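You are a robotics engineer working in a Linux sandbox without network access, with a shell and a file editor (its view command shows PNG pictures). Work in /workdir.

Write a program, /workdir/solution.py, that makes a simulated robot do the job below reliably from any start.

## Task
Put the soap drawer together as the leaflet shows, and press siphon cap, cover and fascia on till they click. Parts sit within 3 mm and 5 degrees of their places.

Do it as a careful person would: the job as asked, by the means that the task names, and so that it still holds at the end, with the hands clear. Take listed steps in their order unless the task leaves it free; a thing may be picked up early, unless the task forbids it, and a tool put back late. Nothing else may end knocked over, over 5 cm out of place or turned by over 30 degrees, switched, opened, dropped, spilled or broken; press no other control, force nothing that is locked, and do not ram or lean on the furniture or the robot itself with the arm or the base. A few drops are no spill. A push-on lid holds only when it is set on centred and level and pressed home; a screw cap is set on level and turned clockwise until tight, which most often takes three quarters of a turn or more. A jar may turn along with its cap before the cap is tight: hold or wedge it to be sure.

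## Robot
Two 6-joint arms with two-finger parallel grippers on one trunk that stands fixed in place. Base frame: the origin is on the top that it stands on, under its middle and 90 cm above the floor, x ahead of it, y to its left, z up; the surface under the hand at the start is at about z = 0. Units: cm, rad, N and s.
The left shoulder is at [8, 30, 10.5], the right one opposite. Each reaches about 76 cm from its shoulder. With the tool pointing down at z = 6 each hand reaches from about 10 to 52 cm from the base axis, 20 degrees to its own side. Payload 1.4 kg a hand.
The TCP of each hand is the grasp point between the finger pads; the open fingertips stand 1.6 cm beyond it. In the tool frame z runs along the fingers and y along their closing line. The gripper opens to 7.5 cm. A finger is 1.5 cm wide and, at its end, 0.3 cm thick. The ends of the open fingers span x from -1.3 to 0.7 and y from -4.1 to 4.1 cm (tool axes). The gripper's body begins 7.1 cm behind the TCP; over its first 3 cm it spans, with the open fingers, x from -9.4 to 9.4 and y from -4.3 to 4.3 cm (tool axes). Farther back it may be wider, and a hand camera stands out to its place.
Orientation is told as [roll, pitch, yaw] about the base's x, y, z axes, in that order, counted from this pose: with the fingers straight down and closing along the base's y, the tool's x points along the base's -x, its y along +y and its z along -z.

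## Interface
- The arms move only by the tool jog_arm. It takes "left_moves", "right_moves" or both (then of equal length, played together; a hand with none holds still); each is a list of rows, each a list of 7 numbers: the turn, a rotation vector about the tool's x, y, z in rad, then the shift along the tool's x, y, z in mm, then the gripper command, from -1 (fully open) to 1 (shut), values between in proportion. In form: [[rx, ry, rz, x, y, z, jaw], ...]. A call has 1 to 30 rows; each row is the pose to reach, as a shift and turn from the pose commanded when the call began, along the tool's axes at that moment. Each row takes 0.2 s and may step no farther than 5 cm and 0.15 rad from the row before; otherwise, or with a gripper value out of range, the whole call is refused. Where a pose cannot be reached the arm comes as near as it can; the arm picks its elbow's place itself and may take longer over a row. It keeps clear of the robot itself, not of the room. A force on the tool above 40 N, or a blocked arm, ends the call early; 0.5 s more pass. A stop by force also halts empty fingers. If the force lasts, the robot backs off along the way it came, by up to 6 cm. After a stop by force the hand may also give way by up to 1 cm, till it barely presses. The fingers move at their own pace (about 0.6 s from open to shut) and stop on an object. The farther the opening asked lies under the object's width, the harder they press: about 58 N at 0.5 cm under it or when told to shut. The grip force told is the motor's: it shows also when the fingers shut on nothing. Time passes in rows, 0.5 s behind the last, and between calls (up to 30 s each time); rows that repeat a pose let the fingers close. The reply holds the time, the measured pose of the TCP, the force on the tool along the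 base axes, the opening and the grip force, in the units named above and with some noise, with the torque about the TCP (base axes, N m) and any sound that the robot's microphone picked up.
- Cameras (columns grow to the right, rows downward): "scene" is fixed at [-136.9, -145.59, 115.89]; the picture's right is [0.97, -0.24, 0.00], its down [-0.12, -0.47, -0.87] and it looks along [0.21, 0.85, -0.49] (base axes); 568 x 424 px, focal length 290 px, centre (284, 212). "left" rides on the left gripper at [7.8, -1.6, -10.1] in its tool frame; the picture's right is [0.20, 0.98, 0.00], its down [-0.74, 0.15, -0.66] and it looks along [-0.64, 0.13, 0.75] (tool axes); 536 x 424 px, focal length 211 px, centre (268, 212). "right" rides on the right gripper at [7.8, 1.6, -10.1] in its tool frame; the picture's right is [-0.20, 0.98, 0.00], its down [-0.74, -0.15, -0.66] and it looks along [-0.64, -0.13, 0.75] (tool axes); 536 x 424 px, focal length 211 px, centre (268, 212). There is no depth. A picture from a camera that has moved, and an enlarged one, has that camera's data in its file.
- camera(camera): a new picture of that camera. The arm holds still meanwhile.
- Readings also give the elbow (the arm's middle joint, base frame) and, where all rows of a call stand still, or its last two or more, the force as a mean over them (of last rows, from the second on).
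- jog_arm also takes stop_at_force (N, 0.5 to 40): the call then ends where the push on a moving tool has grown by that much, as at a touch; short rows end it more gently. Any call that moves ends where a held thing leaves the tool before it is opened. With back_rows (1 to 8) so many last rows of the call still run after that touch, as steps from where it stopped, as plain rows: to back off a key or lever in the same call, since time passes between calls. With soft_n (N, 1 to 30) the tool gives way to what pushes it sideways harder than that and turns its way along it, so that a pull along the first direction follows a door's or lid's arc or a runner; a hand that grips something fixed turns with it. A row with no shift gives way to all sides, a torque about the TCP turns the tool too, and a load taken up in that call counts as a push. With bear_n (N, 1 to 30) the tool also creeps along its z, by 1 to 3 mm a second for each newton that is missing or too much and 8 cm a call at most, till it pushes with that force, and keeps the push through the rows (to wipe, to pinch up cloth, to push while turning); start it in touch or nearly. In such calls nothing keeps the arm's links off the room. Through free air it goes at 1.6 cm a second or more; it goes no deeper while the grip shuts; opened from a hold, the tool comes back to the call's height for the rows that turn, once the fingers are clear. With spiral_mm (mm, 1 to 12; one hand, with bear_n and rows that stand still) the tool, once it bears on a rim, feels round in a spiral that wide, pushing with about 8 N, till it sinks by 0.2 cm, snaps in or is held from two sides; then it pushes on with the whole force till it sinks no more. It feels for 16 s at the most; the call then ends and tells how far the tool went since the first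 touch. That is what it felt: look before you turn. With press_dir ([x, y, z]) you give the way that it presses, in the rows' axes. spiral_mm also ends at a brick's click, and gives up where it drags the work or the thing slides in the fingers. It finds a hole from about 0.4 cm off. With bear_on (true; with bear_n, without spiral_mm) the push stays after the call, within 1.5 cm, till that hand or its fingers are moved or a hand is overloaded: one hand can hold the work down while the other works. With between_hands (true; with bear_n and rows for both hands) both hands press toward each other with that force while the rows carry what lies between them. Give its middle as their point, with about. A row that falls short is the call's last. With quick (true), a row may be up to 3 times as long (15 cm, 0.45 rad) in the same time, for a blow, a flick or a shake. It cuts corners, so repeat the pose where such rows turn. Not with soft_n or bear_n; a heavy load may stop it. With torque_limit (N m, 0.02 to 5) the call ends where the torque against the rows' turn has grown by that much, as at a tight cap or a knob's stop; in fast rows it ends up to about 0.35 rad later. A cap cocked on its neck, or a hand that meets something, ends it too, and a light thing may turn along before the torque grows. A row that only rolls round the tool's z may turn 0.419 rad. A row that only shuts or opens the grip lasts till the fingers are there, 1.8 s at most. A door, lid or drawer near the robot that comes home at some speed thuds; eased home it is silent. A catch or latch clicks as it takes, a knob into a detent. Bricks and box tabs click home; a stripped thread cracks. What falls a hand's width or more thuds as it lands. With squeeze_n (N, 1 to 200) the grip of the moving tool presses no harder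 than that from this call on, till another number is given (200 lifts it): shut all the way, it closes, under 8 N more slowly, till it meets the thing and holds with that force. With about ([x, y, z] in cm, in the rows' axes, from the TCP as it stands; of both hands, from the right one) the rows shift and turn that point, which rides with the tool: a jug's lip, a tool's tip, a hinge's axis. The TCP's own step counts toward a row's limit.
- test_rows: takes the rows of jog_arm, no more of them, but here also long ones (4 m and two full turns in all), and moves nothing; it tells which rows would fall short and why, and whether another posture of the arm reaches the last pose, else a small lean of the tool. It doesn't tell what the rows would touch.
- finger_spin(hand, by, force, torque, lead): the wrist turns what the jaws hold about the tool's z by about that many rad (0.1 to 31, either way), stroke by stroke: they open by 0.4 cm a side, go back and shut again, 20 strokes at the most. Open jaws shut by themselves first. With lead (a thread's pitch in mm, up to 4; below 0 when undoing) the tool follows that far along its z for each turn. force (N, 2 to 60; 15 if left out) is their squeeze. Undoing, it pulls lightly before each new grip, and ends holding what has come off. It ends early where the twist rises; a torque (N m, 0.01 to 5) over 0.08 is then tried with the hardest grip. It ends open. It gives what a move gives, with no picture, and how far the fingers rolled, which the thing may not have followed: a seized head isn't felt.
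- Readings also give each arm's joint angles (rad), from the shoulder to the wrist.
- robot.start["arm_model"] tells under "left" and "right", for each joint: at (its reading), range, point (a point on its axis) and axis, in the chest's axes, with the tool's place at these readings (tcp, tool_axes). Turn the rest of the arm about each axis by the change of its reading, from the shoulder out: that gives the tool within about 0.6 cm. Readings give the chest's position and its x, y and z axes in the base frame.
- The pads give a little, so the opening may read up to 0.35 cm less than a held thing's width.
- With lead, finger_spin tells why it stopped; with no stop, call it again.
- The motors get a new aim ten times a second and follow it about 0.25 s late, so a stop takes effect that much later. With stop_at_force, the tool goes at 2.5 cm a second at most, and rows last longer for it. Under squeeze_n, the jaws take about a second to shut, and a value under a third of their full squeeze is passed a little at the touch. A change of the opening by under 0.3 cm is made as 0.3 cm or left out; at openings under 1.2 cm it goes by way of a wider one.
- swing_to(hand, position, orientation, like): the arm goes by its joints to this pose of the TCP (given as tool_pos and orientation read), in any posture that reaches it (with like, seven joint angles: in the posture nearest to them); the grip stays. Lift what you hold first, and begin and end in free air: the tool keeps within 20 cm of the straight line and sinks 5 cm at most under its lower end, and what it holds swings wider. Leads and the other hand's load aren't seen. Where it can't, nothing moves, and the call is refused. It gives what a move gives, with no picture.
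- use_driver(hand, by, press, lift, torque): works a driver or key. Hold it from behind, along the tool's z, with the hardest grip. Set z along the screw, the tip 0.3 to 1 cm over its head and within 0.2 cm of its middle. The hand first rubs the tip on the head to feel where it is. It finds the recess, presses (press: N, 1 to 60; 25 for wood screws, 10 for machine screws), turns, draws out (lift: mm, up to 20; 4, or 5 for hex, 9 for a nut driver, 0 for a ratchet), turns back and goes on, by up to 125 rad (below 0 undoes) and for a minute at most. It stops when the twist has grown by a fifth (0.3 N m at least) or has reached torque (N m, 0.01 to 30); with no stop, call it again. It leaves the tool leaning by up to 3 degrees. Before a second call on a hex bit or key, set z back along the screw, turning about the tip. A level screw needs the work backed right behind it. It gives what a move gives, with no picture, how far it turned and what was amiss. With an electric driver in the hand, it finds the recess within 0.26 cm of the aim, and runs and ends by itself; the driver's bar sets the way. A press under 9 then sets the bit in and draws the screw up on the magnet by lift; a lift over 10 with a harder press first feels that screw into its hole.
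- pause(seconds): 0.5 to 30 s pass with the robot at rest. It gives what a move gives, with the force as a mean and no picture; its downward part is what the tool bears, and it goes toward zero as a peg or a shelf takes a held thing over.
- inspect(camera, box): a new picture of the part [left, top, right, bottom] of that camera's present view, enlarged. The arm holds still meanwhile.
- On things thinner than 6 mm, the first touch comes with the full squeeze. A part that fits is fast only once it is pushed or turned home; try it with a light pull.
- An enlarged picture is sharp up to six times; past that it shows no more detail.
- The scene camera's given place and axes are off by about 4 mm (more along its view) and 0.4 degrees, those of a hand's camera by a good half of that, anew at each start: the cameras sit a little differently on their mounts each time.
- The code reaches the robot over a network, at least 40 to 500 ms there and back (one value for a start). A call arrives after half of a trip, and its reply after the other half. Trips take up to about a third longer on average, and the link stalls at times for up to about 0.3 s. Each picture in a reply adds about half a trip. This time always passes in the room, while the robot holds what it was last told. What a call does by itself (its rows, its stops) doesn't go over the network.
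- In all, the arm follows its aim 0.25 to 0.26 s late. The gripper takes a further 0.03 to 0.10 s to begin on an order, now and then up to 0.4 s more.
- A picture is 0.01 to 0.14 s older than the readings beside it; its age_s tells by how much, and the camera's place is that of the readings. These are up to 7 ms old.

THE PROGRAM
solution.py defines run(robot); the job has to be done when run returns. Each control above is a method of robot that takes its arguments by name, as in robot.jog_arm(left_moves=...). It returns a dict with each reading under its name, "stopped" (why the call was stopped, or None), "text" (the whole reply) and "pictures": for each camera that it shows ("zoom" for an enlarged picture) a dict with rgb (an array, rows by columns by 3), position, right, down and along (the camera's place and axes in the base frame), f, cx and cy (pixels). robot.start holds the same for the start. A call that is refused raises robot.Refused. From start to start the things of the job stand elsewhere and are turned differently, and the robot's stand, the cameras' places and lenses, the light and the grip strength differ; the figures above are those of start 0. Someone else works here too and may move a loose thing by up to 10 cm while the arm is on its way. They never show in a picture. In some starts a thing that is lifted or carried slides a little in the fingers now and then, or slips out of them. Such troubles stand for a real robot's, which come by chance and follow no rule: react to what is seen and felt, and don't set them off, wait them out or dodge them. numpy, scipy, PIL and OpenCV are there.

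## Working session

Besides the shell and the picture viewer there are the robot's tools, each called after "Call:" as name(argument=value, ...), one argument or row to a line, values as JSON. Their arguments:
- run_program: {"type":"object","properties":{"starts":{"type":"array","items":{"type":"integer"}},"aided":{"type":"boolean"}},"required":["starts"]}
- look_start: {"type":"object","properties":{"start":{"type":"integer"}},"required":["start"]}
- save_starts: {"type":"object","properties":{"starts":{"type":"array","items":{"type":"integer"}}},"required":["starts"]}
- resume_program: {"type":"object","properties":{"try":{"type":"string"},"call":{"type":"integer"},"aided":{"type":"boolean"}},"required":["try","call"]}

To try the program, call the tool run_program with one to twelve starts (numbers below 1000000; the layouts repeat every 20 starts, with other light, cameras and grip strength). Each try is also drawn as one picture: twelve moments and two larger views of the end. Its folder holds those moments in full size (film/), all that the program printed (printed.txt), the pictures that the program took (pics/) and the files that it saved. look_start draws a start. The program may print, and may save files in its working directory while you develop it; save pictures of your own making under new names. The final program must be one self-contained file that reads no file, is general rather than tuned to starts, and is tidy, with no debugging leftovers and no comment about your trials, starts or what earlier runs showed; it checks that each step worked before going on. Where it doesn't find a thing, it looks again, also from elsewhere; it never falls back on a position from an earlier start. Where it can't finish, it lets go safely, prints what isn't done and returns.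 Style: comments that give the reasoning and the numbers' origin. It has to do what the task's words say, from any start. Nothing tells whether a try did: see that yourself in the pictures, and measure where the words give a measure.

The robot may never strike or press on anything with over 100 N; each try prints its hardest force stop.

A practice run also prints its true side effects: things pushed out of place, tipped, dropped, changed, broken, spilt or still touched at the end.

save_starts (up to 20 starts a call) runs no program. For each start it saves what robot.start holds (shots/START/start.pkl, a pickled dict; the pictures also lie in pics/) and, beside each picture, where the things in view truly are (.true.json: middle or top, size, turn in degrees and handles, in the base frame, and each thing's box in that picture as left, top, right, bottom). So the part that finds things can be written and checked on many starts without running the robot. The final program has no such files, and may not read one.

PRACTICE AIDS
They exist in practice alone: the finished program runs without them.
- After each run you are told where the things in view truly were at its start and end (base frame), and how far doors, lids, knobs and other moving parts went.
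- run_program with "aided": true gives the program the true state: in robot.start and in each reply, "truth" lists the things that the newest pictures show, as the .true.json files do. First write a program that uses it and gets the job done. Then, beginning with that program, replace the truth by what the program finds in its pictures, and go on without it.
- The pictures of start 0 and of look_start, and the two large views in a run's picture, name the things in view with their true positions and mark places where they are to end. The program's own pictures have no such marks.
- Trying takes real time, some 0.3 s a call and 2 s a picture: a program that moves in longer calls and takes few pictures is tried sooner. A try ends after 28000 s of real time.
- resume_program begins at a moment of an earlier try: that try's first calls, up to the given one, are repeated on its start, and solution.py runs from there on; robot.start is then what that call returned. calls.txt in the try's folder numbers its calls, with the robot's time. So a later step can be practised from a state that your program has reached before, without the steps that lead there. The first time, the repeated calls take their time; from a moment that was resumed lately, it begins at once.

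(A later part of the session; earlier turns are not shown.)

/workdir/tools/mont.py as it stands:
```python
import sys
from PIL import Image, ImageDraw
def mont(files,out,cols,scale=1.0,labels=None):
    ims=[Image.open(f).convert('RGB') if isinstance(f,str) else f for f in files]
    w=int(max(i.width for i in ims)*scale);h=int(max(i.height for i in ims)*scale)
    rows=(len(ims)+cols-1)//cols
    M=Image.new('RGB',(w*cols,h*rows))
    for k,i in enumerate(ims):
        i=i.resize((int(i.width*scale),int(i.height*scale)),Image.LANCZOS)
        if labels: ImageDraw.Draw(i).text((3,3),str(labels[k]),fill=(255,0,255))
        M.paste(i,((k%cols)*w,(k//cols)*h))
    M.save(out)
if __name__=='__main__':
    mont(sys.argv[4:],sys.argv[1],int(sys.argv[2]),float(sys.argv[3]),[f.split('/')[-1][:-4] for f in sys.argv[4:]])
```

```bash
cd /workdir && cat src/a_head.py src/b_shape.py src/c_parts.py src/d_vision.py
```

```text
"""Assemble the soap drawer: siphon cap, cover, gate, bleach insert, fascia (the leaflet's order).

The arms' readings are degrees off, and the fits leave about a millimetre of play, so nothing is
placed by dead reckoning. The outlines of known shapes are fitted to the hand cameras' pictures;
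the held part and the tub are seen in the same picture, and the hand is steered by their offset.
Units: cm, rad, N. A pose is a 4 x 4 matrix.
"""
import functools
import itertools

import cv2
import numpy as np
from scipy.optimize import least_squares
from scipy.spatial import ConvexHull
from scipy.spatial.transform import Rotation

# ---------------------------------------------------------------------------------- poses

DOWN = np.diag([-1.0, 1.0, -1.0])  # the tool's axes at orientation [0, 0, 0]


def pose(shift=(0, 0, 0), turn=(0, 0, 0)):
    """Pose from a shift and a rotation vector or matrix."""
    out = np.eye(4)
    turn = np.asarray(turn, float)
    out[:3, :3] = turn if turn.ndim == 2 else cv2.Rodrigues(turn)[0]
    out[:3, 3] = shift
    return out


def inv(a):
    return pose(-a[:3, :3].T @ a[:3, 3], a[:3, :3].T)


def apply(a, points):
    return np.asarray(points, float) @ a[:3, :3].T + a[:3, 3]


def turn_of(a):
    return Rotation.from_matrix(a[:3, :3]).as_rotvec()


def twist(a):
    """Shift and rotation vector of a pose, as six numbers."""
    return np.r_[a[:3, 3], turn_of(a)]


def yaw_of(a):
    return np.arctan2(a[1, 0] - a[0, 1], a[0, 0] + a[1, 1])


def raised(a, height):
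    return pose((0, 0, height)) @ a


def unit(v):
    return v / (np.linalg.norm(v, axis=-1, keepdims=True) + 1e-12)


# ---------------------------------------------------------------------------------- shapes

def box(x0, x1, y0, y1, z0, z1, r=0.0):
    """A convex piece is its corners and the radius by which they are padded (rounded edges)."""
    return np.array(list(itertools.product((x0 + r, x1 - r), (y0 + r, y1 - r), (z0 + r, z1 - r)))), r


def drum(x, y, profile):
    """An upright round piece from (radius, height) pairs."""
    a = np.arange(32) * np.pi / 16
    return np.concatenate([np.c_[x + r * np.cos(a), y + r * np.sin(a), 0 * a + z] for r, z in profile]), 0.0


def ring(x, y, corner, z, r):
    """Corners of a level rectangle, 2x by 2y with rounded corners, for a piece that is padded by r."""
    a = np.linspace(0, np.pi / 2, 5)
    arc = np.c_[x - corner + (corner - r) * np.cos(a), y - corner + (corner - r) * np.sin(a)]
    return np.array([(*(p * s), z) for s in itertools.product((1, -1), repeat=2) for p in arc])


class Shape:
    """A union of convex pieces."""

    def __init__(self, pieces):
        self.pieces = pieces
        planes = [np.unique(ConvexHull(v).equations.round(6), axis=0) - (0, 0, 0, r) for v, r in pieces]
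        self.first = np.cumsum([0] + [len(p) for p in planes[:-1]])
        self.planes = np.concatenate(planes)
        self.low = np.min([v.min(0) - r for v, r in pieces], axis=0)
        self.high = np.max([v.max(0) + r for v, r in pieces], axis=0)
        self.middle = (self.low + self.high) / 2
        self.corners = np.array(list(itertools.product(*zip(self.low, self.high))))

    def gap(self, points):
        """The least distance of the points (own frame) from the shape, erring low; below 0 inside."""
        return np.maximum.reduceat(points @ self.planes[:, :3].T + self.planes[:, 3], self.first, axis=1).min()

    def skin(self):
        """Points along the pieces' edges and diagonals, about 0.7 cm apart."""
        edges = np.concatenate([v[ConvexHull(v).simplices[:, [0, 1, 1, 2, 2, 0]].reshape(-1, 2)] for v, _ in self.pieces])
        points = np.concatenate([np.linspace(a, b, int(np.linalg.norm(b - a) / 0.7) + 2) for a, b in edges])
        return points[np.unique((points / 0.35).round(), axis=0, return_index=True)[1]]

    def entry(self, seen, rays, grow=0.0):
        """How far each ray of a camera goes till it enters each piece; seen: pose in that camera."""
        normals = self.planes[:, :3] @ seen[:3, :3].T
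        slope = rays @ normals.T + 1e-12
        far = (normals @ seen[:3, 3] - self.planes[:, 3] + grow) / slope
        enter = np.maximum.reduceat(np.where(slope < 0, far, -np.inf), self.first, axis=1)
        leave = np.minimum.reduceat(np.where(slope > 0, far, np.inf), self.first, axis=1)
        return np.where((enter < leave) & (leave > 0), enter, np.inf)

    def creases(self):
        """For each piece, its sharp edges: both ends, and the normals of the two faces."""
        out = []
        for v, _ in self.pieces:
            hull = ConvexHull(v)
            normals = hull.equations[:, :3]
            out.append(np.array([(*v[np.delete(hull.simplices[i], k)], normals[i], normals[j])
                                 for (i, k), j in np.ndenumerate(hull.neighbors)
                                 if i < j and normals[i] @ normals[j] < 0.5]).reshape(-1, 4, 3))
        return out

    def outline(self, seen, picture, others=(), inner=False, creased=False):
        """Visible edge points (camera frame), their outward normals in the picture, and which are creases.

        others: (shape, pose in the camera) of what may hide it. inner: also edges that stand before
        other pieces of the same shape. creased: also edges between two faces that are both in view.
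        """
        edges = []  # ends, normal of the plane through the camera, piece, whether a crease
        for k, (corners, r) in enumerate(self.pieces):
            v = apply(seen, corners)
            if v[:, 2].min() < 0.5:
                continue
            a = v[cv2.convexHull((v[:, :2] / v[:, 2:]).astype(np.float32), returnPoints=False)[:, 0]]
            b = np.roll(a, -1, axis=0)
            side = unit(np.cross(a, b))
            side *= -np.sign(side @ v.mean(0))[:, None]
            edges.append(np.c_[a + r * side, b + r * side, side, np.tile((k, 0), (len(a), 1))])
            if creased:
                ends, faces = apply(seen, self.creases[k][:, :2]), self.creases[k][:, 2:] @ seen[:3, :3].T
                a, b = (ends + r * unit(faces.sum(1, keepdims=True))).transpose(1, 0, 2)
                shown = (np.einsum("ijk,ik->ij", faces, unit(a)) < -0.02).all(1)
                edges.append(np.c_[a, b, unit(np.cross(a, b)), np.tile((k, 1), (len(a), 1))][shown])
        edges = np.concatenate(edges) if edges else np.zeros((0, 11))
        # One point every 4 pixels or so.
        marks = np.r_[0, np.cumsum(np.linalg.norm(np.cross(unit(edges[:, :3]), unit(edges[:, 3:6])), axis=1))] * picture.f / 4
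        along = np.arange(0.5, marks[-1])
        index = np.searchsorted(marks, along) - 1
        edges = edges[index]
        points = edges[:, :3] + ((along - marks[index]) / np.diff(marks)[index])[:, None] * (edges[:, 3:6] - edges[:, :3])
        keep = picture.holds(points, 5)
        points, outward, owner, crease = points[keep], edges[keep, 6:9], edges[keep, 9].astype(int), edges[keep, 10] > 0
        far = np.linalg.norm(points, axis=1)
        # A ray just beside a real edge runs on freely; at a seam it meets the next piece at once.
        own = self.entry(seen, unit(points + 0.08 * outward * ~crease[:, None]))
        own[np.arange(len(owner)), owner] = np.inf
        keep = own.min(1, initial=np.inf) > np.where(crease | inner, far + 0.4, 1e6)
        for shape, at in others:
            keep &= shape.entry(at, unit(points), 0.1).min(1, initial=np.inf) > far - 0.15
        return points[keep], unit(outward[keep, :2]), crease[keep]

    def mask(self, seen, picture):
        out = np.zeros(picture.rgb.shape[:2], np.uint8)
        for corners, _ in self.pieces:
            v = apply(seen, corners)
            if v[:, 2].min() > 0.5:
                hull = cv2.convexHull(np.clip(picture.project(v) * 4, -3e4, 3e4).astype(np.int32))
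                cv2.fillConvexPoly(out, hull, 1, shift=2)
        return out > 0


@functools.lru_cache
def fingers(opening, whole=True):
    """The gripper in its tool frame, as measured from its outline; whole=False: the tips only."""
    cuts = [(1.6, -0.42, 0.7, 0.28), (-1.05, -2.66, 0.69, 0.75), (-6.9, -5.9, 1.15, 2.7)]  # z, x from, x to, thickness
    pieces = [(np.array([(x, side * (opening / 2 + y), z) for z, x0, x1, thick in cuts[k:k + 2]
                         for x in (x0, x1) for y in (0, thick)]), 0.0)
              for side in (1, -1) for k in range(1 + whole)]
    return Shape(pieces + [box(-6.0, 1.5, -7.0, 7.0, -9.0, -6.9)] * whole)


# ---------------------------------------------------------------------------------- the kit
# Sizes were measured by fitting these shapes to enlarged pictures from several sides. Each thing's
# frame lies under its middle, on what it stands on; x runs from the drawer's front to its back.

BOARD = 0.9  # height of the project board's top
RIM = 6.4  # the tub's rim and its floor, over the board
FLOOR = 1.3


class Thing:
    """place: its frame in the tub's when it is home; edges: the heights over that at which it meets a guide.

    grip: where the middle of the fingertips' end belongs; width: what the fingers hold there.
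    button: where a part that clicks is pressed. slab: it is mostly seen edge on, where a shaded face
    may hide its true outline, so the edges between its faces count too.
    """

    def __init__(self, name, colour, pieces, place=(0, 0, 0), edges=(), grip=(0, 0, 0), width=0.0, button=None, slab=False):
        self.name, self.colour, self.shape, self.slab = name, colour, Shape(pieces), slab
        self.place, self.edges, self.grip, self.width, self.button = pose(place), edges, np.array(grip), width, button
        self.alone = [(self, np.eye(4))]


def peg(x, y, top):
    return drum(x, y, [(0.41, FLOOR), (0.41, top - 0.15), (0.26, top)])


TUB = Thing("tub", "white", [
    box(-11.2, 11.14, -7.5, 7.5, 0.9, FLOOR, 0.12),  # floor and front ledge
    *(box(-8.81, 11.14, y - 0.15, y + 0.15, 0.9, RIM, 0.12) for y in (-7.35, -2.85, 1.45, 7.35)),
    *(box(x - 0.15, x + 0.15, -7.5, 7.5, 0.9, RIM, 0.12) for x in (-8.66, 10.99)),
    box(2.87, 3.17, -2.85, 1.45, 0.9, RIM, 0.12),  # back wall of the softener cell
    peg(0.5, -0.7, 4.8), peg(-10.04, 5.0, 4.9), peg(-10.04, -5.0, 4.9)])  # siphon tube, fascia pins
CAP = Thing("siphon cap", "blue", [drum(0, 0, [(0.8, 0), (0.85, 0.05), (0.85, 3.73), (0.74, 3.9)])],
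            place=(0.5, -0.7, 1.5), edges=[3.3], grip=(0, 0, 2.7), width=1.7, button=(0, 0, 3.9))
COVER = Thing("softener cover", "blue", [
    box(-6, -5, -2.3, 2.3, 0.6, 0.9), box(-0.6, 6, -2.3, 2.3, 0.6, 0.9),  # the plate around its window
    box(-6, 6, 1.3, 2.3, 0.6, 0.9), box(-6, 6, -2.3, -1.3, 0.6, 0.9),
    box(-5.6, 5.6, 1.5, 1.9, 0, 0.7), box(-5.6, 5.6, -1.9, -1.5, 0, 0.7),  # rails
    box(3.15, 3.65, -1.4, 1.4, 0.7, 2.6, 0.15)],  # tab
    place=(-2.82, -0.7, RIM - 0.6), edges=[0.6], grip=(3.4, 0, 1.2), width=0.5, button=(0.6, 0, 0.9))
GATE = Thing("liquid gate", "mint", [
    (np.r_[box(-0.25, 0.25, -2.7, 2.7, 0.15, 4.8)[0], box(-0.16, 0.16, -2.61, 2.61, 0, 1)[0]], 0.0),
    box(-0.25, 0.25, -1.28, 1.28, 4.6, 6.75, 0.15)],
    place=(5.12, 4.4, FLOOR), edges=[5.1], grip=(0, 0, 5.3), width=0.5, slab=True)
INSERT = Thing("bleach insert", "yellow", [
    (np.r_[ring(3.41, 1.91, 0.38, 0.125, 0.125), ring(3.5, 2.0, 0.38, 4.25, 0.125)], 0.125),
    box(-0.2, 0.2, -1.37, 1.37, 4.2, 6.55, 0.1)],
    place=(-4.9, -5.1, FLOOR), edges=[5.1], grip=(0, 0, 5.1), width=0.4)
FASCIA = Thing("drawer fascia", "black", [box(-1.1, 1.1, -8.5, 8.5, 0, 7.4, 0.3)],
               place=(-10.04, 0, FLOOR), edges=[5.1, 3.6], grip=(0, 0, 5.0), width=2.2, button=(0, 0, 7.4), slab=True)
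PARTS = (CAP, COVER, GATE, INSERT, FASCIA)


# ---------------------------------------------------------------------------------- pictures

def ramp(value, low, high):
    return np.clip((value - low) / (high - low), 0, 1)


def balance(data):
    """Gains that give the green board one colour, whatever the light and the camera; None if it isn't in view."""
    picture = Picture(data)
    board = picture.rgb[picture.cue("green") > 0.7]
    return (62, 80, 64) / np.median(board, axis=0) if len(board) > 8000 else None


class Picture:
    def __init__(self, data, gains=None):
        self.rgb = cv2.GaussianBlur(np.float32(data["rgb"] * (1 if gains is None else gains)), (0, 0), 0.7)
        self.f = data["f"]
        self.centre = np.array([data["cx"], data["cy"]]) - 0.5  # pixel indices name pixel centres
        self.size = np.array(self.rgb.shape[1::-1])
        self.cues = {}

    def project(self, points):
        return self.centre + self.f * points[..., :2] / np.maximum(points[..., 2:], 1e-3)

    def ray(self, pixel):
        return unit(np.r_[(np.asarray(pixel) - self.centre) / self.f, 1])

    def holds(self, points, margin=0):
        at = self.project(points)
        return ((at > margin) & (at < self.size - 1 - margin)).all(-1)

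    def cue(self, colour):
        """From 0 to 1: how well each pixel has that colour. Ratios of channels hardly change with the light."""
        if colour not in self.cues:
            r, g, b = np.log(cv2.GaussianBlur(self.rgb, (0, 0), 0.8) + 8).transpose(2, 0, 1)
            green = np.minimum(g - r, g - b + 0.06)
            if colour == "blue":
                out = ramp(b - r, 0.35, 0.75) * ramp(b - g, 0.0, 0.2)
            elif colour == "yellow":
                out = ramp(g - b, 0.4, 0.85) * ramp(r - g, -0.12, 0.0)
            elif colour == "green":
                out = ramp(green, 0.05, 0.15) * ramp(b - g, 0.1, 0.0)
            elif colour == "mint":  # the board's hue, but about twice as bright
                out = ramp(green, 0.03, 0.12) * ramp(b - g, 0.1, 0.0) * (0.4 + 0.6 * ramp(g, 4.5, 5.15))
            else:  # black
                out = ramp(g - (r + b) / 2, 0.16, 0.06) * ramp(r - b, 0.3, 0.15) * ramp(g, 5.1, 4.6) * ramp(b - r, 0.6, 0.4)
            self.cues[colour] = out.astype(np.float32)
        return self.cues[colour]

    def edges(self, at, normals, crease, reach, colour):
        """Along each normal, the three clearest edges of a thing of that colour: how far off, and how clear."""
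        steps = np.arange(-reach - 2, reach + 2.01, 0.5)
        line = at[:, None] + steps[None, :, None] * normals[:, None]
        across = normals[:, None, ::-1] * (1, -1)

        def sample(image):
            return sum(cv2.remap(image, (line + k * across).astype(np.float32), None, cv2.INTER_CUBIC,
                                 borderMode=cv2.BORDER_REPLICATE) for k in (-1.5, 0, 1.5)) / 3

        rgb = sample(self.rgb)
        drop = rgb[:, 3:-5] - rgb[:, 5:-3]
        if colour == "white":  # the rim is brighter than what lies behind it
            sharp = drop.mean(2)
            clear = ramp(sharp, 1.5, 12)
        else:
            sharp = np.linalg.norm(drop, axis=2)
            cue = sample(self.cue(colour))
            inside, outside = cue[:, :-8], cue[:, 8:]
            clear = ramp(sharp, 1.5, 8) * np.where(crease[:, None], 0.7 * ramp(np.maximum(inside, outside), 0.5, 0.9),
                                                   ramp(inside - outside, 0.03, 0.35))
        before, here, after = sharp[:, :-2], sharp[:, 1:-1], sharp[:, 2:]
        clear = clear[:, 1:-1] * ((here > before) & (here >= after))
        peak = steps[5:-5] + np.clip((before - after) / (4 * np.minimum(before - 2 * here + after, -1e-6)), -0.3, 0.3)
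        best = np.argsort(-clear * np.abs(here) ** 0.3, axis=1)[:, :3]
        return np.take_along_axis(peak, best, 1), np.take_along_axis(clear, best, 1)


def fit(pictures, members, seen, spread, slack, others=(), prior=None, about=None):
    """Fit the edges of a rigid group, [(thing, its pose in the group)], to pictures from one camera pose.

    seen: first guess of the group's pose in the camera, good to about slack cm. prior (or that guess)
    is believed within spread, six deviations along and about the group's axes, at about or its middle.
    Returns the pose, the share of the edges that are met in the picture, and the number of such points.
    """
    shape = members[0][0].shape
    middle = pose(shape.middle if about is None else about)
    prior, now = (seen if prior is None else prior) @ middle, seen @ middle
    belief = 1 / np.square(spread)
    scatter = np.minimum(spread, slack / 2 / np.repeat([1, np.linalg.norm(shape.high - shape.middle)], 3))
    dice = np.random.default_rng(0)
    for level, tries in ((1.0, 60), (0.4, 30), (0.15, 8), (0.0, 1), (0.0, 1)):
        found = []
        placed = {thing: now @ inv(middle) @ at for thing, at in members}
        for picture, thing in itertools.product(pictures, placed):
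            hiding = [*others, *((other.shape, at) for other, at in placed.items() if other is not thing)]
            points, normals, crease = thing.shape.outline(placed[thing], picture, hiding, thing is TUB, thing.slab)
            if len(points):
                reach = np.ceil(np.clip(level * slack * picture.f / np.median(points[:, 2]), 2.5, 50))
                slope = picture.f * np.c_[normals, -(points[:, :2] * normals).sum(1) / points[:, 2]] / points[:, 2:] @ now[:3, :3]
                found.append(np.c_[slope, np.cross(apply(inv(now), points), slope), np.full(len(points), reach),
                                   np.hstack(picture.edges(picture.project(points), normals, crease, reach, thing.colour))])
        if not found:
            return seen, 0.0, 0
        slope, reach, offsets, clear = np.split(np.concatenate(found), [6, 7, 10], axis=1)
        pull = twist(inv(now) @ prior)
        # Edges run close beside each other, so several starts settle side by side and the best is kept.
        steps = level * scatter * dice.normal(size=(tries, 6)) * (np.arange(tries) > 1)[:, None]
        tolerance = np.where(np.arange(tries) % 10, 0.1, 0.3)[:, None, None] * reach
        for narrow in (1, 1, 0.8, 0.6, 0.45, 0.3, 0.2):
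            miss = offsets - (steps @ slope.T)[..., None]
            like = clear / (1 + (miss / np.maximum(narrow * tolerance, 0.7)) ** 2)
            # Neighbouring points err alike, so each counts as good to only 1.5 pixels.
            weight, aim = like.max(2) / 1.5 ** 2, offsets[np.arange(len(slope)), like.argmax(2)]
            steps = np.linalg.solve(weight[:, None] * slope.T @ slope + np.diag(belief),
                                    (weight * aim @ slope + belief * pull)[..., None])[..., 0]
        miss = offsets - (steps @ slope.T)[..., None]
        best = np.argmax((clear / (1 + (miss / 1.5) ** 2)).max(2).sum(1) - (belief * (steps - pull) ** 2).sum(1))
        now = now @ pose(steps[best, :3], steps[best, 3:])
    # A shape that has slid along its long edges still lies on most of them, so the share is taken for
    # the direction in the picture that is held worst.
    near = np.maximum(1.2, 0.035 * np.linalg.norm(slope[:, :3], axis=1, keepdims=True))  # the shapes are good to 0.35 mm
    hit = ((np.abs(miss[best]) < near) & (clear > 0.2)).any(1)
    hold = unit((slope[:, :3] @ now[:3, :3].T)[:, :2])
    share = np.linalg.eigvals(np.linalg.solve(hold.T @ hold + np.eye(2), hold[hit].T @ hold[hit])).real.min()
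    return now @ inv(middle), share, int(hit.sum())


def merit(found):
    """Of a fit's result: the more, the better."""
    return found[1] * found[2]


def upright(at):
    return pose((at[0, 3], at[1, 3], BOARD), (0, 0, yaw_of(at)))


def tub_guesses(picture, eye, tilts):
    """Likely poses of the tub in the camera: the pattern of its rims, matched in the rims' plane."""
    cell, cells, inner = 0.3, 200, 88
    pattern = np.zeros((4, inner, inner), np.float32)  # brightness falls toward +y, -y, +x, -x

    def index(value):
        return int(round(value / cell + inner / 2))

    for k, y in ((0, 7.5), (0, 1.6), (0, -2.7), (0, -7.2), (1, 7.2), (1, 1.3), (1, -3.0), (1, -7.5)):
        pattern[k, index(-8.8):index(11.1), index(y)] = 1
    for k, x, y0, y1 in ((2, 11.1, -7.5, 7.5), (2, -8.5, -7.5, 7.5), (2, 3.2, -2.7, 1.3), (3, 10.8, -7.5, 7.5), (3, 2.9, -2.7, 1.3)):
        pattern[k, index(x), index(y0):index(y1)] = 1
    grey = np.log(picture.rgb.min(2) + 20)
    lens = np.array([[picture.f, 0, picture.centre[0]], [0, picture.f, picture.centre[1]], [0, 0, 1]])
    grid = np.array([[cell, 0, -cells * cell / 2], [0, cell, -cells * cell / 2], [0, 0, 1]])
    ahead = eye[:2, 3] + 16 * unit(eye[:2, 2])  # the middle of what the camera sees of the board
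    guesses = []
    for a, b, yaw in itertools.product(tilts, tilts, np.radians(np.arange(-51, 52, 3))):
        plane = inv(pose(eye[:3, 3], pose(turn=(a, b, 0))[:3, :3] @ eye[:3, :3])) @ pose((*ahead, BOARD + RIM), (0, 0, yaw))
        flat = cv2.warpPerspective(grey, lens @ plane[:3, [1, 0, 3]] @ grid, (cells, cells),
                                   flags=cv2.INTER_LINEAR | cv2.WARP_INVERSE_MAP, borderMode=cv2.BORDER_REPLICATE)
        dx, dy = np.gradient(flat)
        match = sum(cv2.matchTemplate(cv2.dilate(np.clip(slope, 0, 0.12), np.ones((1, 3) if k < 2 else (3, 1))),
                                      pattern[k], cv2.TM_CCORR) for k, slope in enumerate((-dy, dy, -dx, dx)))
        best = np.array(np.unravel_index(match.argmax(), match.shape))
        guesses.append((match.max(), plane @ pose((*((best + (inner - cells) / 2) * cell), -RIM))))
    return [seen for _, seen in sorted(guesses, key=lambda g: -g[0])[:4]]


def part_guesses(picture, eye, part, others):
    """Likely poses of a part in the camera: its silhouette, laid over each patch of its colour."""
    shape = part.shape
    free = ~cv2.dilate(np.uint8(np.any([s.mask(at, picture) for s, at in others], axis=0)), np.ones((5, 5))).astype(bool)
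    patches = cv2.morphologyEx(np.uint8((picture.cue(part.colour) > 0.7) & free), cv2.MORPH_OPEN, np.ones((2, 2)))
    count, labels, stats, centres = cv2.connectedComponentsWithStats(cv2.dilate(patches, np.ones((3, 3))))

    def on_board(pixel):
        ray = eye[:3, :3] @ picture.ray(pixel)
        return eye[:2, 3] + ray[:2] * (BOARD + shape.middle[2] - eye[2, 3]) / min(ray[2], -0.05)

    guesses = []
    for k in range(1, count):
        aim = on_board(centres[k])
        if stats[k, 4] < 60 or not 12 < aim[0] < 52 or np.linalg.norm(aim - eye[:2, 3]) > 36:
            continue
        patch = (labels == k) & (patches > 0)
        for yaw in [0] if part is CAP else np.radians(np.arange(-81, 91, 9)):
            at = pose((*aim, BOARD), (0, 0, yaw))
            for _ in range(4):
                seen = inv(eye) @ at
                mask = shape.mask(seen, picture) & free
                moments = cv2.moments(np.uint8(mask), True)
                if not 0.3 < moments["m00"] / stats[k, 4] < 5:
                    break
                at[:2, 3] += aim - on_board(np.array([moments["m10"], moments["m01"]]) / moments["m00"])
            else:
                guesses.append(((mask & patch).sum() / (mask | patch).sum(), seen))
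    return [seen for overlap, seen in sorted(guesses, key=lambda g: -g[0])[:4] if overlap > 0.35]
```

```bash
cd /workdir && cat tools/dev_tail.py tools/v.py tools/ev.sh build.sh; ls runs | tail -15; ls start0/pics; cat runs/016_start7/dbg.txt | tail -30
```

```text
# ======== development only ========
import pickle as _pk, traceback as _tb
_LOG=[]
np.set_printoptions(precision=2,suppress=True,linewidth=170)
class _Spy:
    def __init__(s,r): s._r=r; s.start=r.start; s.Refused=r.Refused; s.n=0; s.truth=r.start.get('truth'); s.last=r.start
    def __getattr__(s,name):
        f=getattr(s._r,name)
        def g(**k):
            r=f(**k); s.n+=1
            if 'truth' in r and r['truth']: s.truth=r['truth']
            if 'left_tool_pos' in r: s.last=r
            for c,p in r.get('pictures',{}).items():
                p['id']=s.n
                _LOG.append(('pic',s.n,k.get('camera'),{a:(b if a!='rgb' else cv2.imencode('.jpg',b,[1,97,cv2.IMWRITE_JPEG_SAMPLING_FACTOR,cv2.IMWRITE_JPEG_SAMPLING_FACTOR_444])[1]) for a,b in p.items()},{a:b for a,b in s.last.items() if a.startswith(('left_','right_'))},r.get('truth')))
            if name not in ('camera','inspect'):
                extra=[l for l in r['text'].split('\n') if not l.startswith(('left_','right_','time_s','chest','left joints','right joints','truth'))]
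                _LOG.append(('call',s.n,name,k,{a:b for a,b in r.items() if a not in('pictures','truth')}))
                if extra: dbg('  !',name,{a:b for a,b in k.items() if 'moves' not in a},' | '.join(extra)[:400])
            return r
        return g
_SPY=[None]
_DBG=[]
def dbg(*a): _DBG.append(f'[{_SPY[0].n}] '+' '.join(str(x) for x in a))
_P0=Picture.__init__
def _pinit(s,d,g=None):
    _P0(s,d,g); s.id=d.get('id'); _LOG.append(('gain',s.id,g))
Picture.__init__=_pinit
_fit=fit
def _nm(sh): return next((t.name for t in (TUB,*PARTS) if t.shape is sh),None) or sh.pieces
def fit(pictures,members,seen,spread,slack,others=(),prior=None,about=None):
    out=_fit(pictures,members,seen,spread,slack,others,prior,about)
    shape=members[0][0].shape; name=members[0][0].name
    _LOG.append(('fit',[p.id for p in pictures],name,[(_nm(t.shape),a) for t,a in members],seen,spread,slack,[(_nm(o),a) for o,a in others],prior,out,None,about))
    d=twist(inv(seen@pose(shape.middle))@out[0]@pose(shape.middle))
    dbg('    fit',name,[p.id for p in pictures],f'f={pictures[-1].f:.0f} slack {slack} share {out[1]:.2f} n {out[2]} moved mm',10*d[:3],'deg',np.degrees(d[3:]))
    return out
_look=Hand.look
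def _lk(s,*a,**k):
    p=_look(s,*a,**k); _LOG.append(('eye',p.id,s.eye(),s.mount.copy(),s.offsets.copy())); return p
Hand.look=_lk
def true(thing):
    for t in _SPY[0].truth or ():
        if thing.name in t['name']: return f"{t['centre']} y{(t['yaw']+90+180)%360-180:.0f} t{t['tilt']}"
def _wrap(name,after):
    f=getattr(Job,name)
    def g(s,*a,**k):
        pre=[h.taken for h in s.hands]
        out=f(s,*a,**k); after(s,out,pre,*a); return out
    setattr(Job,name,g)
_ST=dict(slid=0,lower=0,stage=0)
def _a(s,out,pre,hand):
    slid=hand.taken is not pre[s.hands.index(hand)]; _ST['slid']+=slid
    if slid: dbg('SLID',hand.part.name,twist(inv(pre[s.hands.index(hand)]@pose(hand.part.grip))@hand.taken@pose(hand.part.grip)),'true',true(hand.part),'est',apply(hand.tool()@hand.held,hand.part.shape.middle))
_wrap('feel',_a)
_wrap('offset',lambda s,o,pre,hand: dbg('OFF',hand.part.name,'mm',o[1][:3,3]*10,'deg',np.degrees(turn_of(o[1])),'F',hand.read('contact_force'),'true',true(hand.part),true(TUB)))
_wrap('plan',lambda s,o,pre,part: dbg('PLAN',part.name,o[0].side,twist(o[1]),None if o[2] is None else twist(o[2]),'from',twist(s.where[part])))
_wrap('pick',lambda s,o,pre,hand,part,grasp: dbg('GRIP',part.name,hand.read('opening'),'held vs plan',twist(grasp@hand.held),true(part)))
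_wrap('lower',lambda s,o,pre,hand,*a: (dbg('LOWERED',hand.part.name,round(o,2)),_ST.__setitem__('lower',_ST['lower']+1)))
_wrap('set_down',lambda s,o,pre,*a: _ST.__setitem__('stage',_ST['stage']+1))
_wrap('seated',lambda s,o,pre,hand,part: dbg('SEAT',part.name,o,twist(inv(part.place)@s.home[part]) if o else '',true(part),true(TUB)))
_wrap('calibrate',lambda s,o,pre,h: dbg('CAL',h.side,np.degrees(h.offsets),twist(s.where[TUB])))
_print=print
def print(*a): dbg('PRINT',*a); _print(f'[{_SPY[0].n}]',*a)
_run=run
def run(robot):
    _SPY[0]=_Spy(robot)
    try: _run(_SPY[0]); _print(_ST)
    except Exception: print(_tb.format_exc()[-900:]); dbg(_tb.format_exc())
    finally:
        _pk.dump((robot.start,_LOG),open('log.pkl','wb')); open('dbg.txt','w').write('\n'.join(_DBG)+'\n')
"""viewer: v.py RUN cols scale ids...   (draws the last fits of each picture)"""
import sys,glob; sys.path.insert(0,'/workdir/tools')
exec(''.join(open(f).read() for f in sorted(glob.glob('/workdir/src/[a-z]_*.py'))))
import pickle
from mont import mont
from PIL import Image
np.set_printoptions(linewidth=200,suppress=True,precision=3)
THINGS={t.name:t for t in (TUB,*PARTS)}
def load(run):
    p=sorted(glob.glob(f'/workdir/runs/{run}/log.pkl') or glob.glob(f'/workdir/runs/{run}*/log.pkl'))[0]
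    start,L=pickle.load(open(p,'rb'))
    pics={}
    for e in L:
        if e[0]=='pic' and (e[1] not in pics):
            d=dict(e[3]); d['jpg']=d.pop('rgb'); d['cam']=e[2]; d['read']=e[4]; d['truth']=e[5]; pics[e[1]]=d
    return start,L,pics
def rgb(d):
    if 'rgb' not in d: d['rgb']=cv2.imdecode(d['jpg'],1)
    return d
def thing_of(n): return THINGS[n] if isinstance(n,str) else Thing('x','black',n)
def oth(e): return [(thing_of(p).shape,a) for p,a in e[7]]
def mem(e): return [(thing_of(p),a) for p,a in e[3]]
def items(e,T):
    m=mem(e); return [(t,T@a,oth(e)+[(u.shape,T@b) for u,b in m if u is not t]) for t,a in m]
def draw(d,its,sc=1.0,guess=(),gain=1):
    rgb(d); pic=Picture(d); im=cv2.resize(np.uint8(np.clip(d['rgb']*gain,0,255)),None,fx=sc,fy=sc,interpolation=cv2.INTER_CUBIC)
    for its,col in ((guess,(0,255,255)),(its,(255,0,0))):
        for t,T,others in its:
            pts,n,_=t.shape.outline(T,pic,others,True,t.slab)
            for u in (pic.project(pts)+.5)*sc-.5:
                x,y=int(round(u[0])),int(round(u[1])); im[y:y+1+(sc>1.2),x:x+1+(sc>1.2)]=col
    return Image.fromarray(im[::-1,::-1].copy())
def fits(L,name=None,ids=None): return [e for e in L if e[0]=='fit' and (name is None or name in e[2]) and (ids is None or e[1][-1] in ids)]
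def pic(L,pics,i):
    g=[e[2] for e in L if e[0]=='gain' and e[1]==i]; return Picture(rgb(pics[i]),g[0] if g else None)
def eyeof(L,i): return [e for e in L if e[0]=='eye' and e[1]==i][0][2]
def truth(pics,i,name):
    for t in pics[i]['truth'] or ():
        if name in t['name']: return t['centre'],(t['yaw']+270)%360-180,t['tilt']
if __name__=='__main__':
    import os
    if os.path.exists('/workdir/view/a.png'): os.remove('/workdir/view/a.png')
    start,L,pics=load(sys.argv[1]); cols=int(sys.argv[2]); sc=float(sys.argv[3]); ids=[]; raw='raw' in sys.argv; g='guess' in sys.argv
    for a in sys.argv[4:]:
        if a in('raw','guess'): continue
        if '-' in a: lo,hi=map(int,a.split('-')); ids+=[i for i in pics if lo<=i<=hi]
        elif int(a) in pics: ids.append(int(a))
    ims=[]
    for i in ids:
        last={}
        for e in L:
            if e[0]=='fit' and i in e[1] and not raw: last[e[2]]=e
        ims.append(draw(pics[i],sum((items(e,e[9][0]) for e in last.values()),[]),sc,sum((items(e,e[4]) for e in last.values()),[]) if g else ()))
    mont(ims,'/workdir/view/a.png',cols,1.0,ids); print(ids)
#!/bin/bash
# key events of a run
for r in "$@"; do echo "== $r"; grep -E "SLID|LOWERED|PRINT|SEAT.*False|PLAN|Traceback|Error|thud" runs/$r/dbg.txt | sed -E 's/ +/ /g; s/PLAN ([a-z]+ [a-z]+ [a-z]+) \[[^]]*\]/PLAN \1/' | cut -c1-170 | awk '{k=$0; sub(/^\[[0-9]+\]/,"",k); if(k!=p) print; p=k}'; done
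#!/bin/bash
# usage: build.sh [experiment.py] ; final: build.sh final
cd /workdir
if [ "$1" = final ]; then cat src/[a-z]_*.py > solution.py
else cat src/[a-z]_*.py $1 tools/dev_tail.py > solution.py; fi
python3 -m py_compile solution.py
015_start6
015_start8
015_start9
016_start0
016_start1
016_start10
016_start11
016_start12
016_start15
016_start2
016_start3
016_start4
016_start5
016_start7
016_start9
000_left.json
000_left.png
000_right.json
000_right.png
000_scene.json
000_scene.png
[817]     fit tub [817] f=211 slack 1.0 share 0.31 n 291 moved mm [ 1.61 -4.02  0.88] deg [-0.08 -0.1   2.69]
[817]     fit tub [817] f=211 slack 1.0 share 0.32 n 293 moved mm [ 0.51 -0.75  0.88] deg [-0.08 -0.11 -3.31]
[817]     fit tub [817] f=211 slack 1.0 share 0.32 n 292 moved mm [-1.27 -6.11  1.07] deg [-0.15  0.01  5.71]
[817] SEAT drawer fascia False  [22.0, 9.9, 6.0] y0 t0 [32.0, 10.0, 4.1] y0 t0
[819]     fit drawer fascia [819] f=211 slack 1.0 share 0.16 n 56 moved mm [0.33 6.25 0.45] deg [-0.17 -0.04 -0.24]
[819]     fit drawer fascia [819] f=211 slack 1.0 share 0.16 n 56 moved mm [-11.16   4.89   0.41] deg [-0.18 -0.05  8.75]
[819]     fit drawer fascia [819] f=211 slack 1.0 share 0.28 n 28 moved mm [-6.56  8.96  0.38] deg [-0.23  0.24  3.04]
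[819]     fit drawer fascia [819] f=211 slack 1.0 share 0.18 n 21 moved mm [-0.06  8.85  0.17] deg [-0.12  0.15 -2.85]
[830]     fit drawer fascia [830] f=211 slack 1.0 share 0.09 n 10 moved mm [-2.01 -1.47  0.02] deg [0.09 0.1  3.16]
[830]     fit drawer fascia [830] f=211 slack 1.0 share 0.16 n 11 moved mm [-3.32  3.59  0.01] deg [0.07 0.12 0.37]
[830]     fit drawer fascia [830] f=211 slack 1.0 share 0.17 n 11 moved mm [-2.52  0.92  0.03] deg [0.08 0.03 0.97]
[830]     fit drawer fascia [830] f=211 slack 1.0 share 0.22 n 11 moved mm [-3.85 -2.73  0.04] deg [0.07 0.11 2.53]
[842]     fit drawer fascia [842] f=211 slack 1.0 share 0.44 n 12 moved mm [ 5.67 -5.98  0.01] deg [0.12 0.08 5.12]
[842]     fit drawer fascia [842] f=211 slack 1.0 share 0.44 n 13 moved mm [ 2.01 -2.94  0.04] deg [0.16 0.12 0.97]
[842]     fit drawer fascia [842] f=211 slack 1.0 share 0.48 n 13 moved mm [  2.8  -11.08   0.06] deg [0.15 0.1  3.62]
[842]     fit drawer fascia [842] f=211 slack 1.0 share 0.52 n 29 moved mm [-2.53  4.94 -0.13] deg [-0.22 -0.06  0.4 ]
[843]     fit drawer fascia [843] f=754 slack 0.5 share 0.27 n 65 moved mm [ 1.09 -0.43  0.22] deg [-0.74 -0.2  -1.59]
[844]     fit drawer fascia [844] f=734 slack 0.5 share 0.27 n 37 moved mm [10.64 -0.54 -0.13] deg [0.33 0.61 8.01]
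[850]     fit drawer fascia [850] f=211 slack 1.0 share 0.14 n 9 moved mm [-4.54 -8.79  0.1 ] deg [ 0.04 -0.01 -1.96]
[850]     fit drawer fascia [850] f=211 slack 1.0 share 0.09 n 12 moved mm [-0.57  7.46 -0.05] deg [ 0.03  0.09 -0.26]
[850]     fit drawer fascia [850] f=211 slack 1.0 share 0.33 n 11 moved mm [-11.6   -3.57   0.05] deg [ 0.03 -0.01 -8.27]
[850]     fit drawer fascia [850] f=211 slack 1.0 share 0.41 n 10 moved mm [ 3.14 15.08 -0.08] deg [ 0.04  0.09 -4.68]
[851]     fit drawer fascia [851] f=884 slack 0.5 share 0.03 n 34 moved mm [-1.13 15.07 -0.07] deg [-0.11  0.14 -4.28]
[857]     fit drawer fascia [857] f=211 slack 1.0 share 0.00 n 6 moved mm [-1.58 -0.23 -0.  ] deg [0.   0.   7.46]
[860]     fit drawer fascia [860] f=211 slack 1.0 share 0.49 n 25 moved mm [-19.79   2.71   0.12] deg [  0.     0.22 -12.39]
[860]     fit drawer fascia [860] f=211 slack 1.0 share 0.26 n 24 moved mm [-9.59 -5.23  0.11] deg [ 0.04  0.19 -3.67]
[861]     fit drawer fascia [861] f=595 slack 0.5 share 0.14 n 45 moved mm [-0.1  -3.06 -0.01] deg [ 0.09 -0.22 -0.01]
[861] PRINT Mishap: the drawer fascia is nowhere to be seen.
[861] PRINT Stopped: the drawer fascia can't be fitted.
[862] PRINT Not done: drawer fascia.
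```

```bash
cd /workdir && tools/ev.sh 016_start7 016_start9 016_start11 | cut -c1-200; grep -n "SEAT drawer" -B8 runs/016_start7/dbg.txt | head -30 | cut -c1-200
```

```text
== 016_start7
[47] PLAN siphon cap left None from [41.19 33.06 0.9 0. 0. 0. ]
[82] LOWERED siphon cap 0.32
[96] PLAN softener cover right [ 28. -10. 0.9 0. 0. 0.8] from [ 34.81 -22.16 0.9 0. 0. 0.02]
[116] PLAN softener cover left None from [ 28. -10. 0.9 0. 0. 0.8]
[149] LOWERED softener cover 0.21
[163] PLAN liquid gate left None from [31.3 35.92 0.9 0. 0. 0. ]
[213] LOWERED liquid gate 0.27
[218] PLAN bleach insert right None from [ 36.36 -14.63 0.9 0. 0. 0.02]
[266] LOWERED bleach insert 0.1
[271] PLAN drawer fascia left None from [37.1 47.38 0.9 0. 0. -0.01]
[344] LOWERED drawer fascia 0.66
[349] SEAT drawer fascia False [22.0, 9.9, 6.0] y0 t0 [32.0, 10.0, 4.1] y0 t0
[349] PRINT Mishap: the drawer fascia is not seen in its place.
[352] SEAT drawer fascia False [22.0, 9.9, 6.0] y0 t0 [32.0, 10.0, 4.1] y0 t0
[394] PRINT Mishap: the drawer fascia is nowhere to be seen.
[398] SEAT drawer fascia False [22.0, 9.9, 6.0] y0 t0 [32.0, 10.0, 4.1] y0 t0
[441] PRINT Mishap: the drawer fascia is nowhere to be seen.
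[445] SEAT drawer fascia False [22.0, 9.9, 6.0] y0 t0 [32.0, 10.0, 4.1] y0 t0
[487] PRINT Mishap: the drawer fascia is nowhere to be seen.
[491] SEAT drawer fascia False [22.0, 9.9, 6.0] y0 t0 [32.0, 10.0, 4.1] y0 t0
[534] PRINT Mishap: the drawer fascia is nowhere to be seen.
[538] SEAT drawer fascia False [22.0, 9.9, 6.0] y0 t0 [32.0, 10.0, 4.1] y0 t0
[580] PRINT Mishap: the drawer fascia is nowhere to be seen.
[584] SEAT drawer fascia False [22.0, 9.9, 6.0] y0 t0 [32.0, 10.0, 4.1] y0 t0
[627] PRINT Mishap: the drawer fascia is nowhere to be seen.
[631] SEAT drawer fascia False [22.0, 9.9, 6.0] y0 t0 [32.0, 10.0, 4.1] y0 t0
[674] PRINT Mishap: the drawer fascia is nowhere to be seen.
[678] SEAT drawer fascia False [22.0, 9.9, 6.0] y0 t0 [32.0, 10.0, 4.1] y0 t0
[721] PRINT Mishap: the drawer fascia is nowhere to be seen.
[725] SEAT drawer fascia False [22.0, 9.9, 6.0] y0 t0 [32.0, 10.0, 4.1] y0 t0
[767] PRINT Mishap: the drawer fascia is nowhere to be seen.
[771] SEAT drawer fascia False [22.0, 9.9, 6.0] y0 t0 [32.0, 10.0, 4.1] y0 t0
[813] PRINT Mishap: the drawer fascia is nowhere to be seen.
[817] SEAT drawer fascia False [22.0, 9.9, 6.0] y0 t0 [32.0, 10.0, 4.1] y0 t0
[861] PRINT Mishap: the drawer fascia is nowhere to be seen.
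[861] PRINT Stopped: the drawer fascia can't be fitted.
[862] PRINT Not done: drawer fascia.
== 016_start9
[51] PLAN siphon cap left None from [38.27 34.39 0.9 0. 0. 0. ]
[89] LOWERED siphon cap 0.16
[94] PLAN softener cover right [32. 2. 0.9 0. 0. 0.8] from [ 34.33 -20.85 0.9 0. 0. 0.04]
[115] PLAN softener cover left None from [31.81 1.9 0.9 0. 0. 0.8 ]
[148] LOWERED softener cover 0.16
[162] PLAN liquid gate left None from [28.34 36.95 0.9 0. 0. 0.02]
[213] LOWERED liquid gate 0.21
[218] PLAN bleach insert right [32. 4. 0.9 0. 0. 0. ] from [ 35.34 -13.72 0.9 0. 0. 0.03]
[238] PLAN bleach insert left None from [31.99 3.89 0.9 0. 0. -0. ]
[259] SLID bleach insert [-0.05 0.11 -0.08 -0.11 -0.01 0.01] true [31.2, 17.3, 11.6] y0 t1 est [31.4 17.62 11.5 ]
[280] LOWERED bleach insert 5.3
[310] LOWERED bleach insert 5.15
[337] LOWERED bleach insert 5.48
[370] LOWERED bleach insert 5.51
[397] LOWERED bleach insert 5.32
[433] LOWERED bleach insert 0.11
[438] PLAN drawer fascia left None from [33.87 48.69 0.9 0. 0. 0.02]
[484] LOWERED drawer fascia 5.19
[521] LOWERED drawer fascia 5.06
[538] LOWERED drawer fascia 7.8
[576] LOWERED drawer fascia 0.59
[583] SEAT drawer fascia False [25.9, 22.3, 6.0] y0 t0 [35.9, 22.3, 4.1] y0 t0
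[583] PRINT Mishap: the drawer fascia is not seen in its place.
[588] SEAT drawer fascia False [25.9, 22.3, 6.0] y0 t0 [35.9, 22.3, 4.1] y0 t0
[616] PRINT Mishap: no grasp takes the drawer fascia to its place.
[616] PRINT Stopped: the drawer fascia can't be fitted.
[617] PRINT Not done: drawer fascia.
== 016_start11
[51] PLAN siphon cap left None from [39.55 31.84 0.9 0. 0. 0. ]
[89] LOWERED siphon cap 0.28
[142] PRINT Mishap: no grasp takes the softener cover to its place.
[582] PRINT Stopped: the softener cover can't be fitted.
[583] PRINT Not done: softener cover, liquid gate, bleach insert, drawer fascia.
702-[344] OFF drawer fascia mm [-0.42  0.52  6.6 ] deg [-1.08 -0.89  0.05] F [-0.2, 0.2, 1.3] true [21.9, 10.0, 6.5] y0 t2 [32.0, 10.0, 4.1] y0 t0
703-[344] LOWERED drawer fascia 0.66
704-[348]     fit tub [348] f=361 slack 0.7 share 0.36 n 504 moved mm [-0.59  0.37  1.  ] deg [-0.13  0.1  -0.12]
705-[348]     fit tub [348] f=361 slack 2.0 share 0.37 n 505 moved mm [-0.57  0.37  1.01] deg [-0.13  0.12 -0.12]
706-[349]     fit tub [349] f=211 slack 1.0 share 0.34 n 285 moved mm [-4.37 -0.51  1.65] deg [-0.08  0.13 -0.24]
707-[349]     fit tub [349] f=211 slack 1.0 share 0.34 n 284 moved mm [-2.38 -1.99  1.63] deg [-0.08  0.12  2.75]
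708-[349]     fit tub [349] f=211 slack 1.0 share 0.33 n 282 moved mm [-0.6   0.77  1.64] deg [-0.08  0.12 -3.24]
709-[349]     fit tub [349] f=211 slack 1.0 share 0.33 n 282 moved mm [-0.64 -3.68  1.66] deg [-0.08  0.12  5.76]
710:[349] SEAT drawer fascia False  [22.0, 9.9, 6.0] y0 t0 [32.0, 10.0, 4.1] y0 t0
711-[349] PRINT Mishap: the drawer fascia is not seen in its place.
712-[351]     fit tub [351] f=367 slack 0.7 share 0.37 n 543 moved mm [-1.04  1.13  0.66] deg [-0.06  0.23 -0.11]
713-[351]     fit tub [351] f=367 slack 2.0 share 0.37 n 545 moved mm [-1.04  1.13  0.66] deg [-0.06  0.24 -0.11]
714-[352]     fit tub [352] f=211 slack 1.0 share 0.35 n 300 moved mm [-0.34 -1.01  1.15] deg [-0.01  0.16 -0.25]
715-[352]     fit tub [352] f=211 slack 1.0 share 0.36 n 301 moved mm [-1.48 -2.91  1.17] deg [-0.01  0.15  2.75]
716-[352]     fit tub [352] f=211 slack 1.0 share 0.36 n 302 moved mm [0.57 0.68 1.14] deg [-0.    0.16 -3.25]
717-[352]     fit tub [352] f=211 slack 1.0 share 0.35 n 299 moved mm [ 0.18 -5.03  1.17] deg [-0.01  0.16  5.75]
718:[352] SEAT drawer fascia False  [22.0, 9.9, 6.0] y0 t0 [32.0, 10.0, 4.1] y0 t0
--
741-[394]     fit drawer fascia [394] f=211 slack 1.0 share 0.25 n 12 moved mm [-14.18  -4.46   0.05] deg [ 0.05 -0.1  -7.24]
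742-[394] PRINT Mishap: the drawer fascia is nowhere to be seen.
743-[397]     fit tub [397] f=368 slack 0.7 share 0.31 n 505 moved mm [-1.01 -0.06  0.51] deg [-0.17  0.11 -0.21]
744-[397]     fit tub [397] f=368 slack 2.0 share 0.32 n 509 moved mm [-0.93 -0.05  0.56] deg [-0.17  0.14 -0.21]
745-[398]     fit tub [398] f=211 slack 1.0 share 0.35 n 304 moved mm [-0.64 -1.84  1.01] deg [-0.1  -0.02 -0.31]
746-[398]     fit tub [398] f=211 slack 1.0 share 0.34 n 302 moved mm [-1.75 -3.6   1.01] deg [-0.11 -0.04  2.69]
747-[398]     fit tub [398] f=211 slack 1.0 share 0.36 n 304 moved mm [ 0.23 -0.29  1.02] deg [-0.11 -0.04 -3.31]
748-[398]     fit tub [398] f=211 slack 1.0 share 0.34 n 303 moved mm [-0.05 -5.57  1.01] deg [-0.1  -0.04  5.69]
749:[398] SEAT drawer fascia False  [22.0, 9.9, 6.0] y0 t0 [32.0, 10.0, 4.1] y0 t0
--
771-[441]     fit drawer fascia [441] f=605 slack 0.5 share 0.14 n 42 moved mm [-0.2   1.27 -0.02] deg [ 0.05 -0.2   0.09]
772-[441] PRINT Mishap: the drawer fascia is nowhere to be seen.
```

```bash
cd /workdir && python3 tools/v.py 016_start7 2 1 344 348 349 351; grep -n "SEAT drawer" -B6 runs/016_start9/dbg.txt | head -30 | cut -c1-200
```

```text
[344, 348, 349, 351]
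2070-[581]     fit tub [581] f=211 slack 1.0 share 0.44 n 283 moved mm [ 2.92  0.87 -1.3 ] deg [-0.21  0.35  0.19]
2071-[581]     fit tub [581] f=211 slack 1.0 share 0.45 n 284 moved mm [ 1.72  3.88 -1.3 ] deg [-0.2   0.38 -2.81]
2072-[581]     fit tub [581] f=211 slack 1.0 share 0.44 n 283 moved mm [ 3.78  1.08 -1.29] deg [-0.23  0.37  3.19]
2073-[581]     fit tub [581] f=211 slack 1.0 share 0.45 n 285 moved mm [ 0.22  4.11 -1.3 ] deg [-0.2   0.37 -5.81]
2074-[582]     fit tub [582] f=346 slack 0.5 share 0.30 n 447 moved mm [-0.15  0.04 -0.15] deg [0.12 0.05 0.04]
2075-[583]     fit tub [583] f=346 slack 0.5 share 0.31 n 443 moved mm [-0.16  0.05 -0.17] deg [0.12 0.1  0.05]
2076:[583] SEAT drawer fascia False  [25.9, 22.3, 6.0] y0 t0 [35.9, 22.3, 4.1] y0 t0
--
2080-[586]     fit tub [586] f=211 slack 1.0 share 0.51 n 335 moved mm [ 1.94 -3.49 -0.07] deg [0.39 0.17 0.38]
2081-[586]     fit tub [586] f=211 slack 1.0 share 0.51 n 336 moved mm [ 3.02 -1.92 -0.06] deg [ 0.39  0.16 -2.62]
2082-[586]     fit tub [586] f=211 slack 1.0 share 0.50 n 334 moved mm [ 3.6  -2.28 -0.07] deg [0.38 0.2  3.38]
2083-[586]     fit tub [586] f=211 slack 1.0 share 0.50 n 335 moved mm [ 0.9   2.43 -0.07] deg [ 0.4   0.16 -5.62]
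2084-[587]     fit tub [587] f=373 slack 0.5 share 0.38 n 541 moved mm [ 0.28 -0.01 -0.33] deg [-0.13 -0.03  0.02]
2085-[588]     fit tub [588] f=373 slack 0.5 share 0.38 n 542 moved mm [ 0.89 -0.03 -0.41] deg [-0.09  0.13 -0.01]
2086:[588] SEAT drawer fascia False  [25.9, 22.3, 6.0] y0 t0 [35.9, 22.3, 4.1] y0 t0
```

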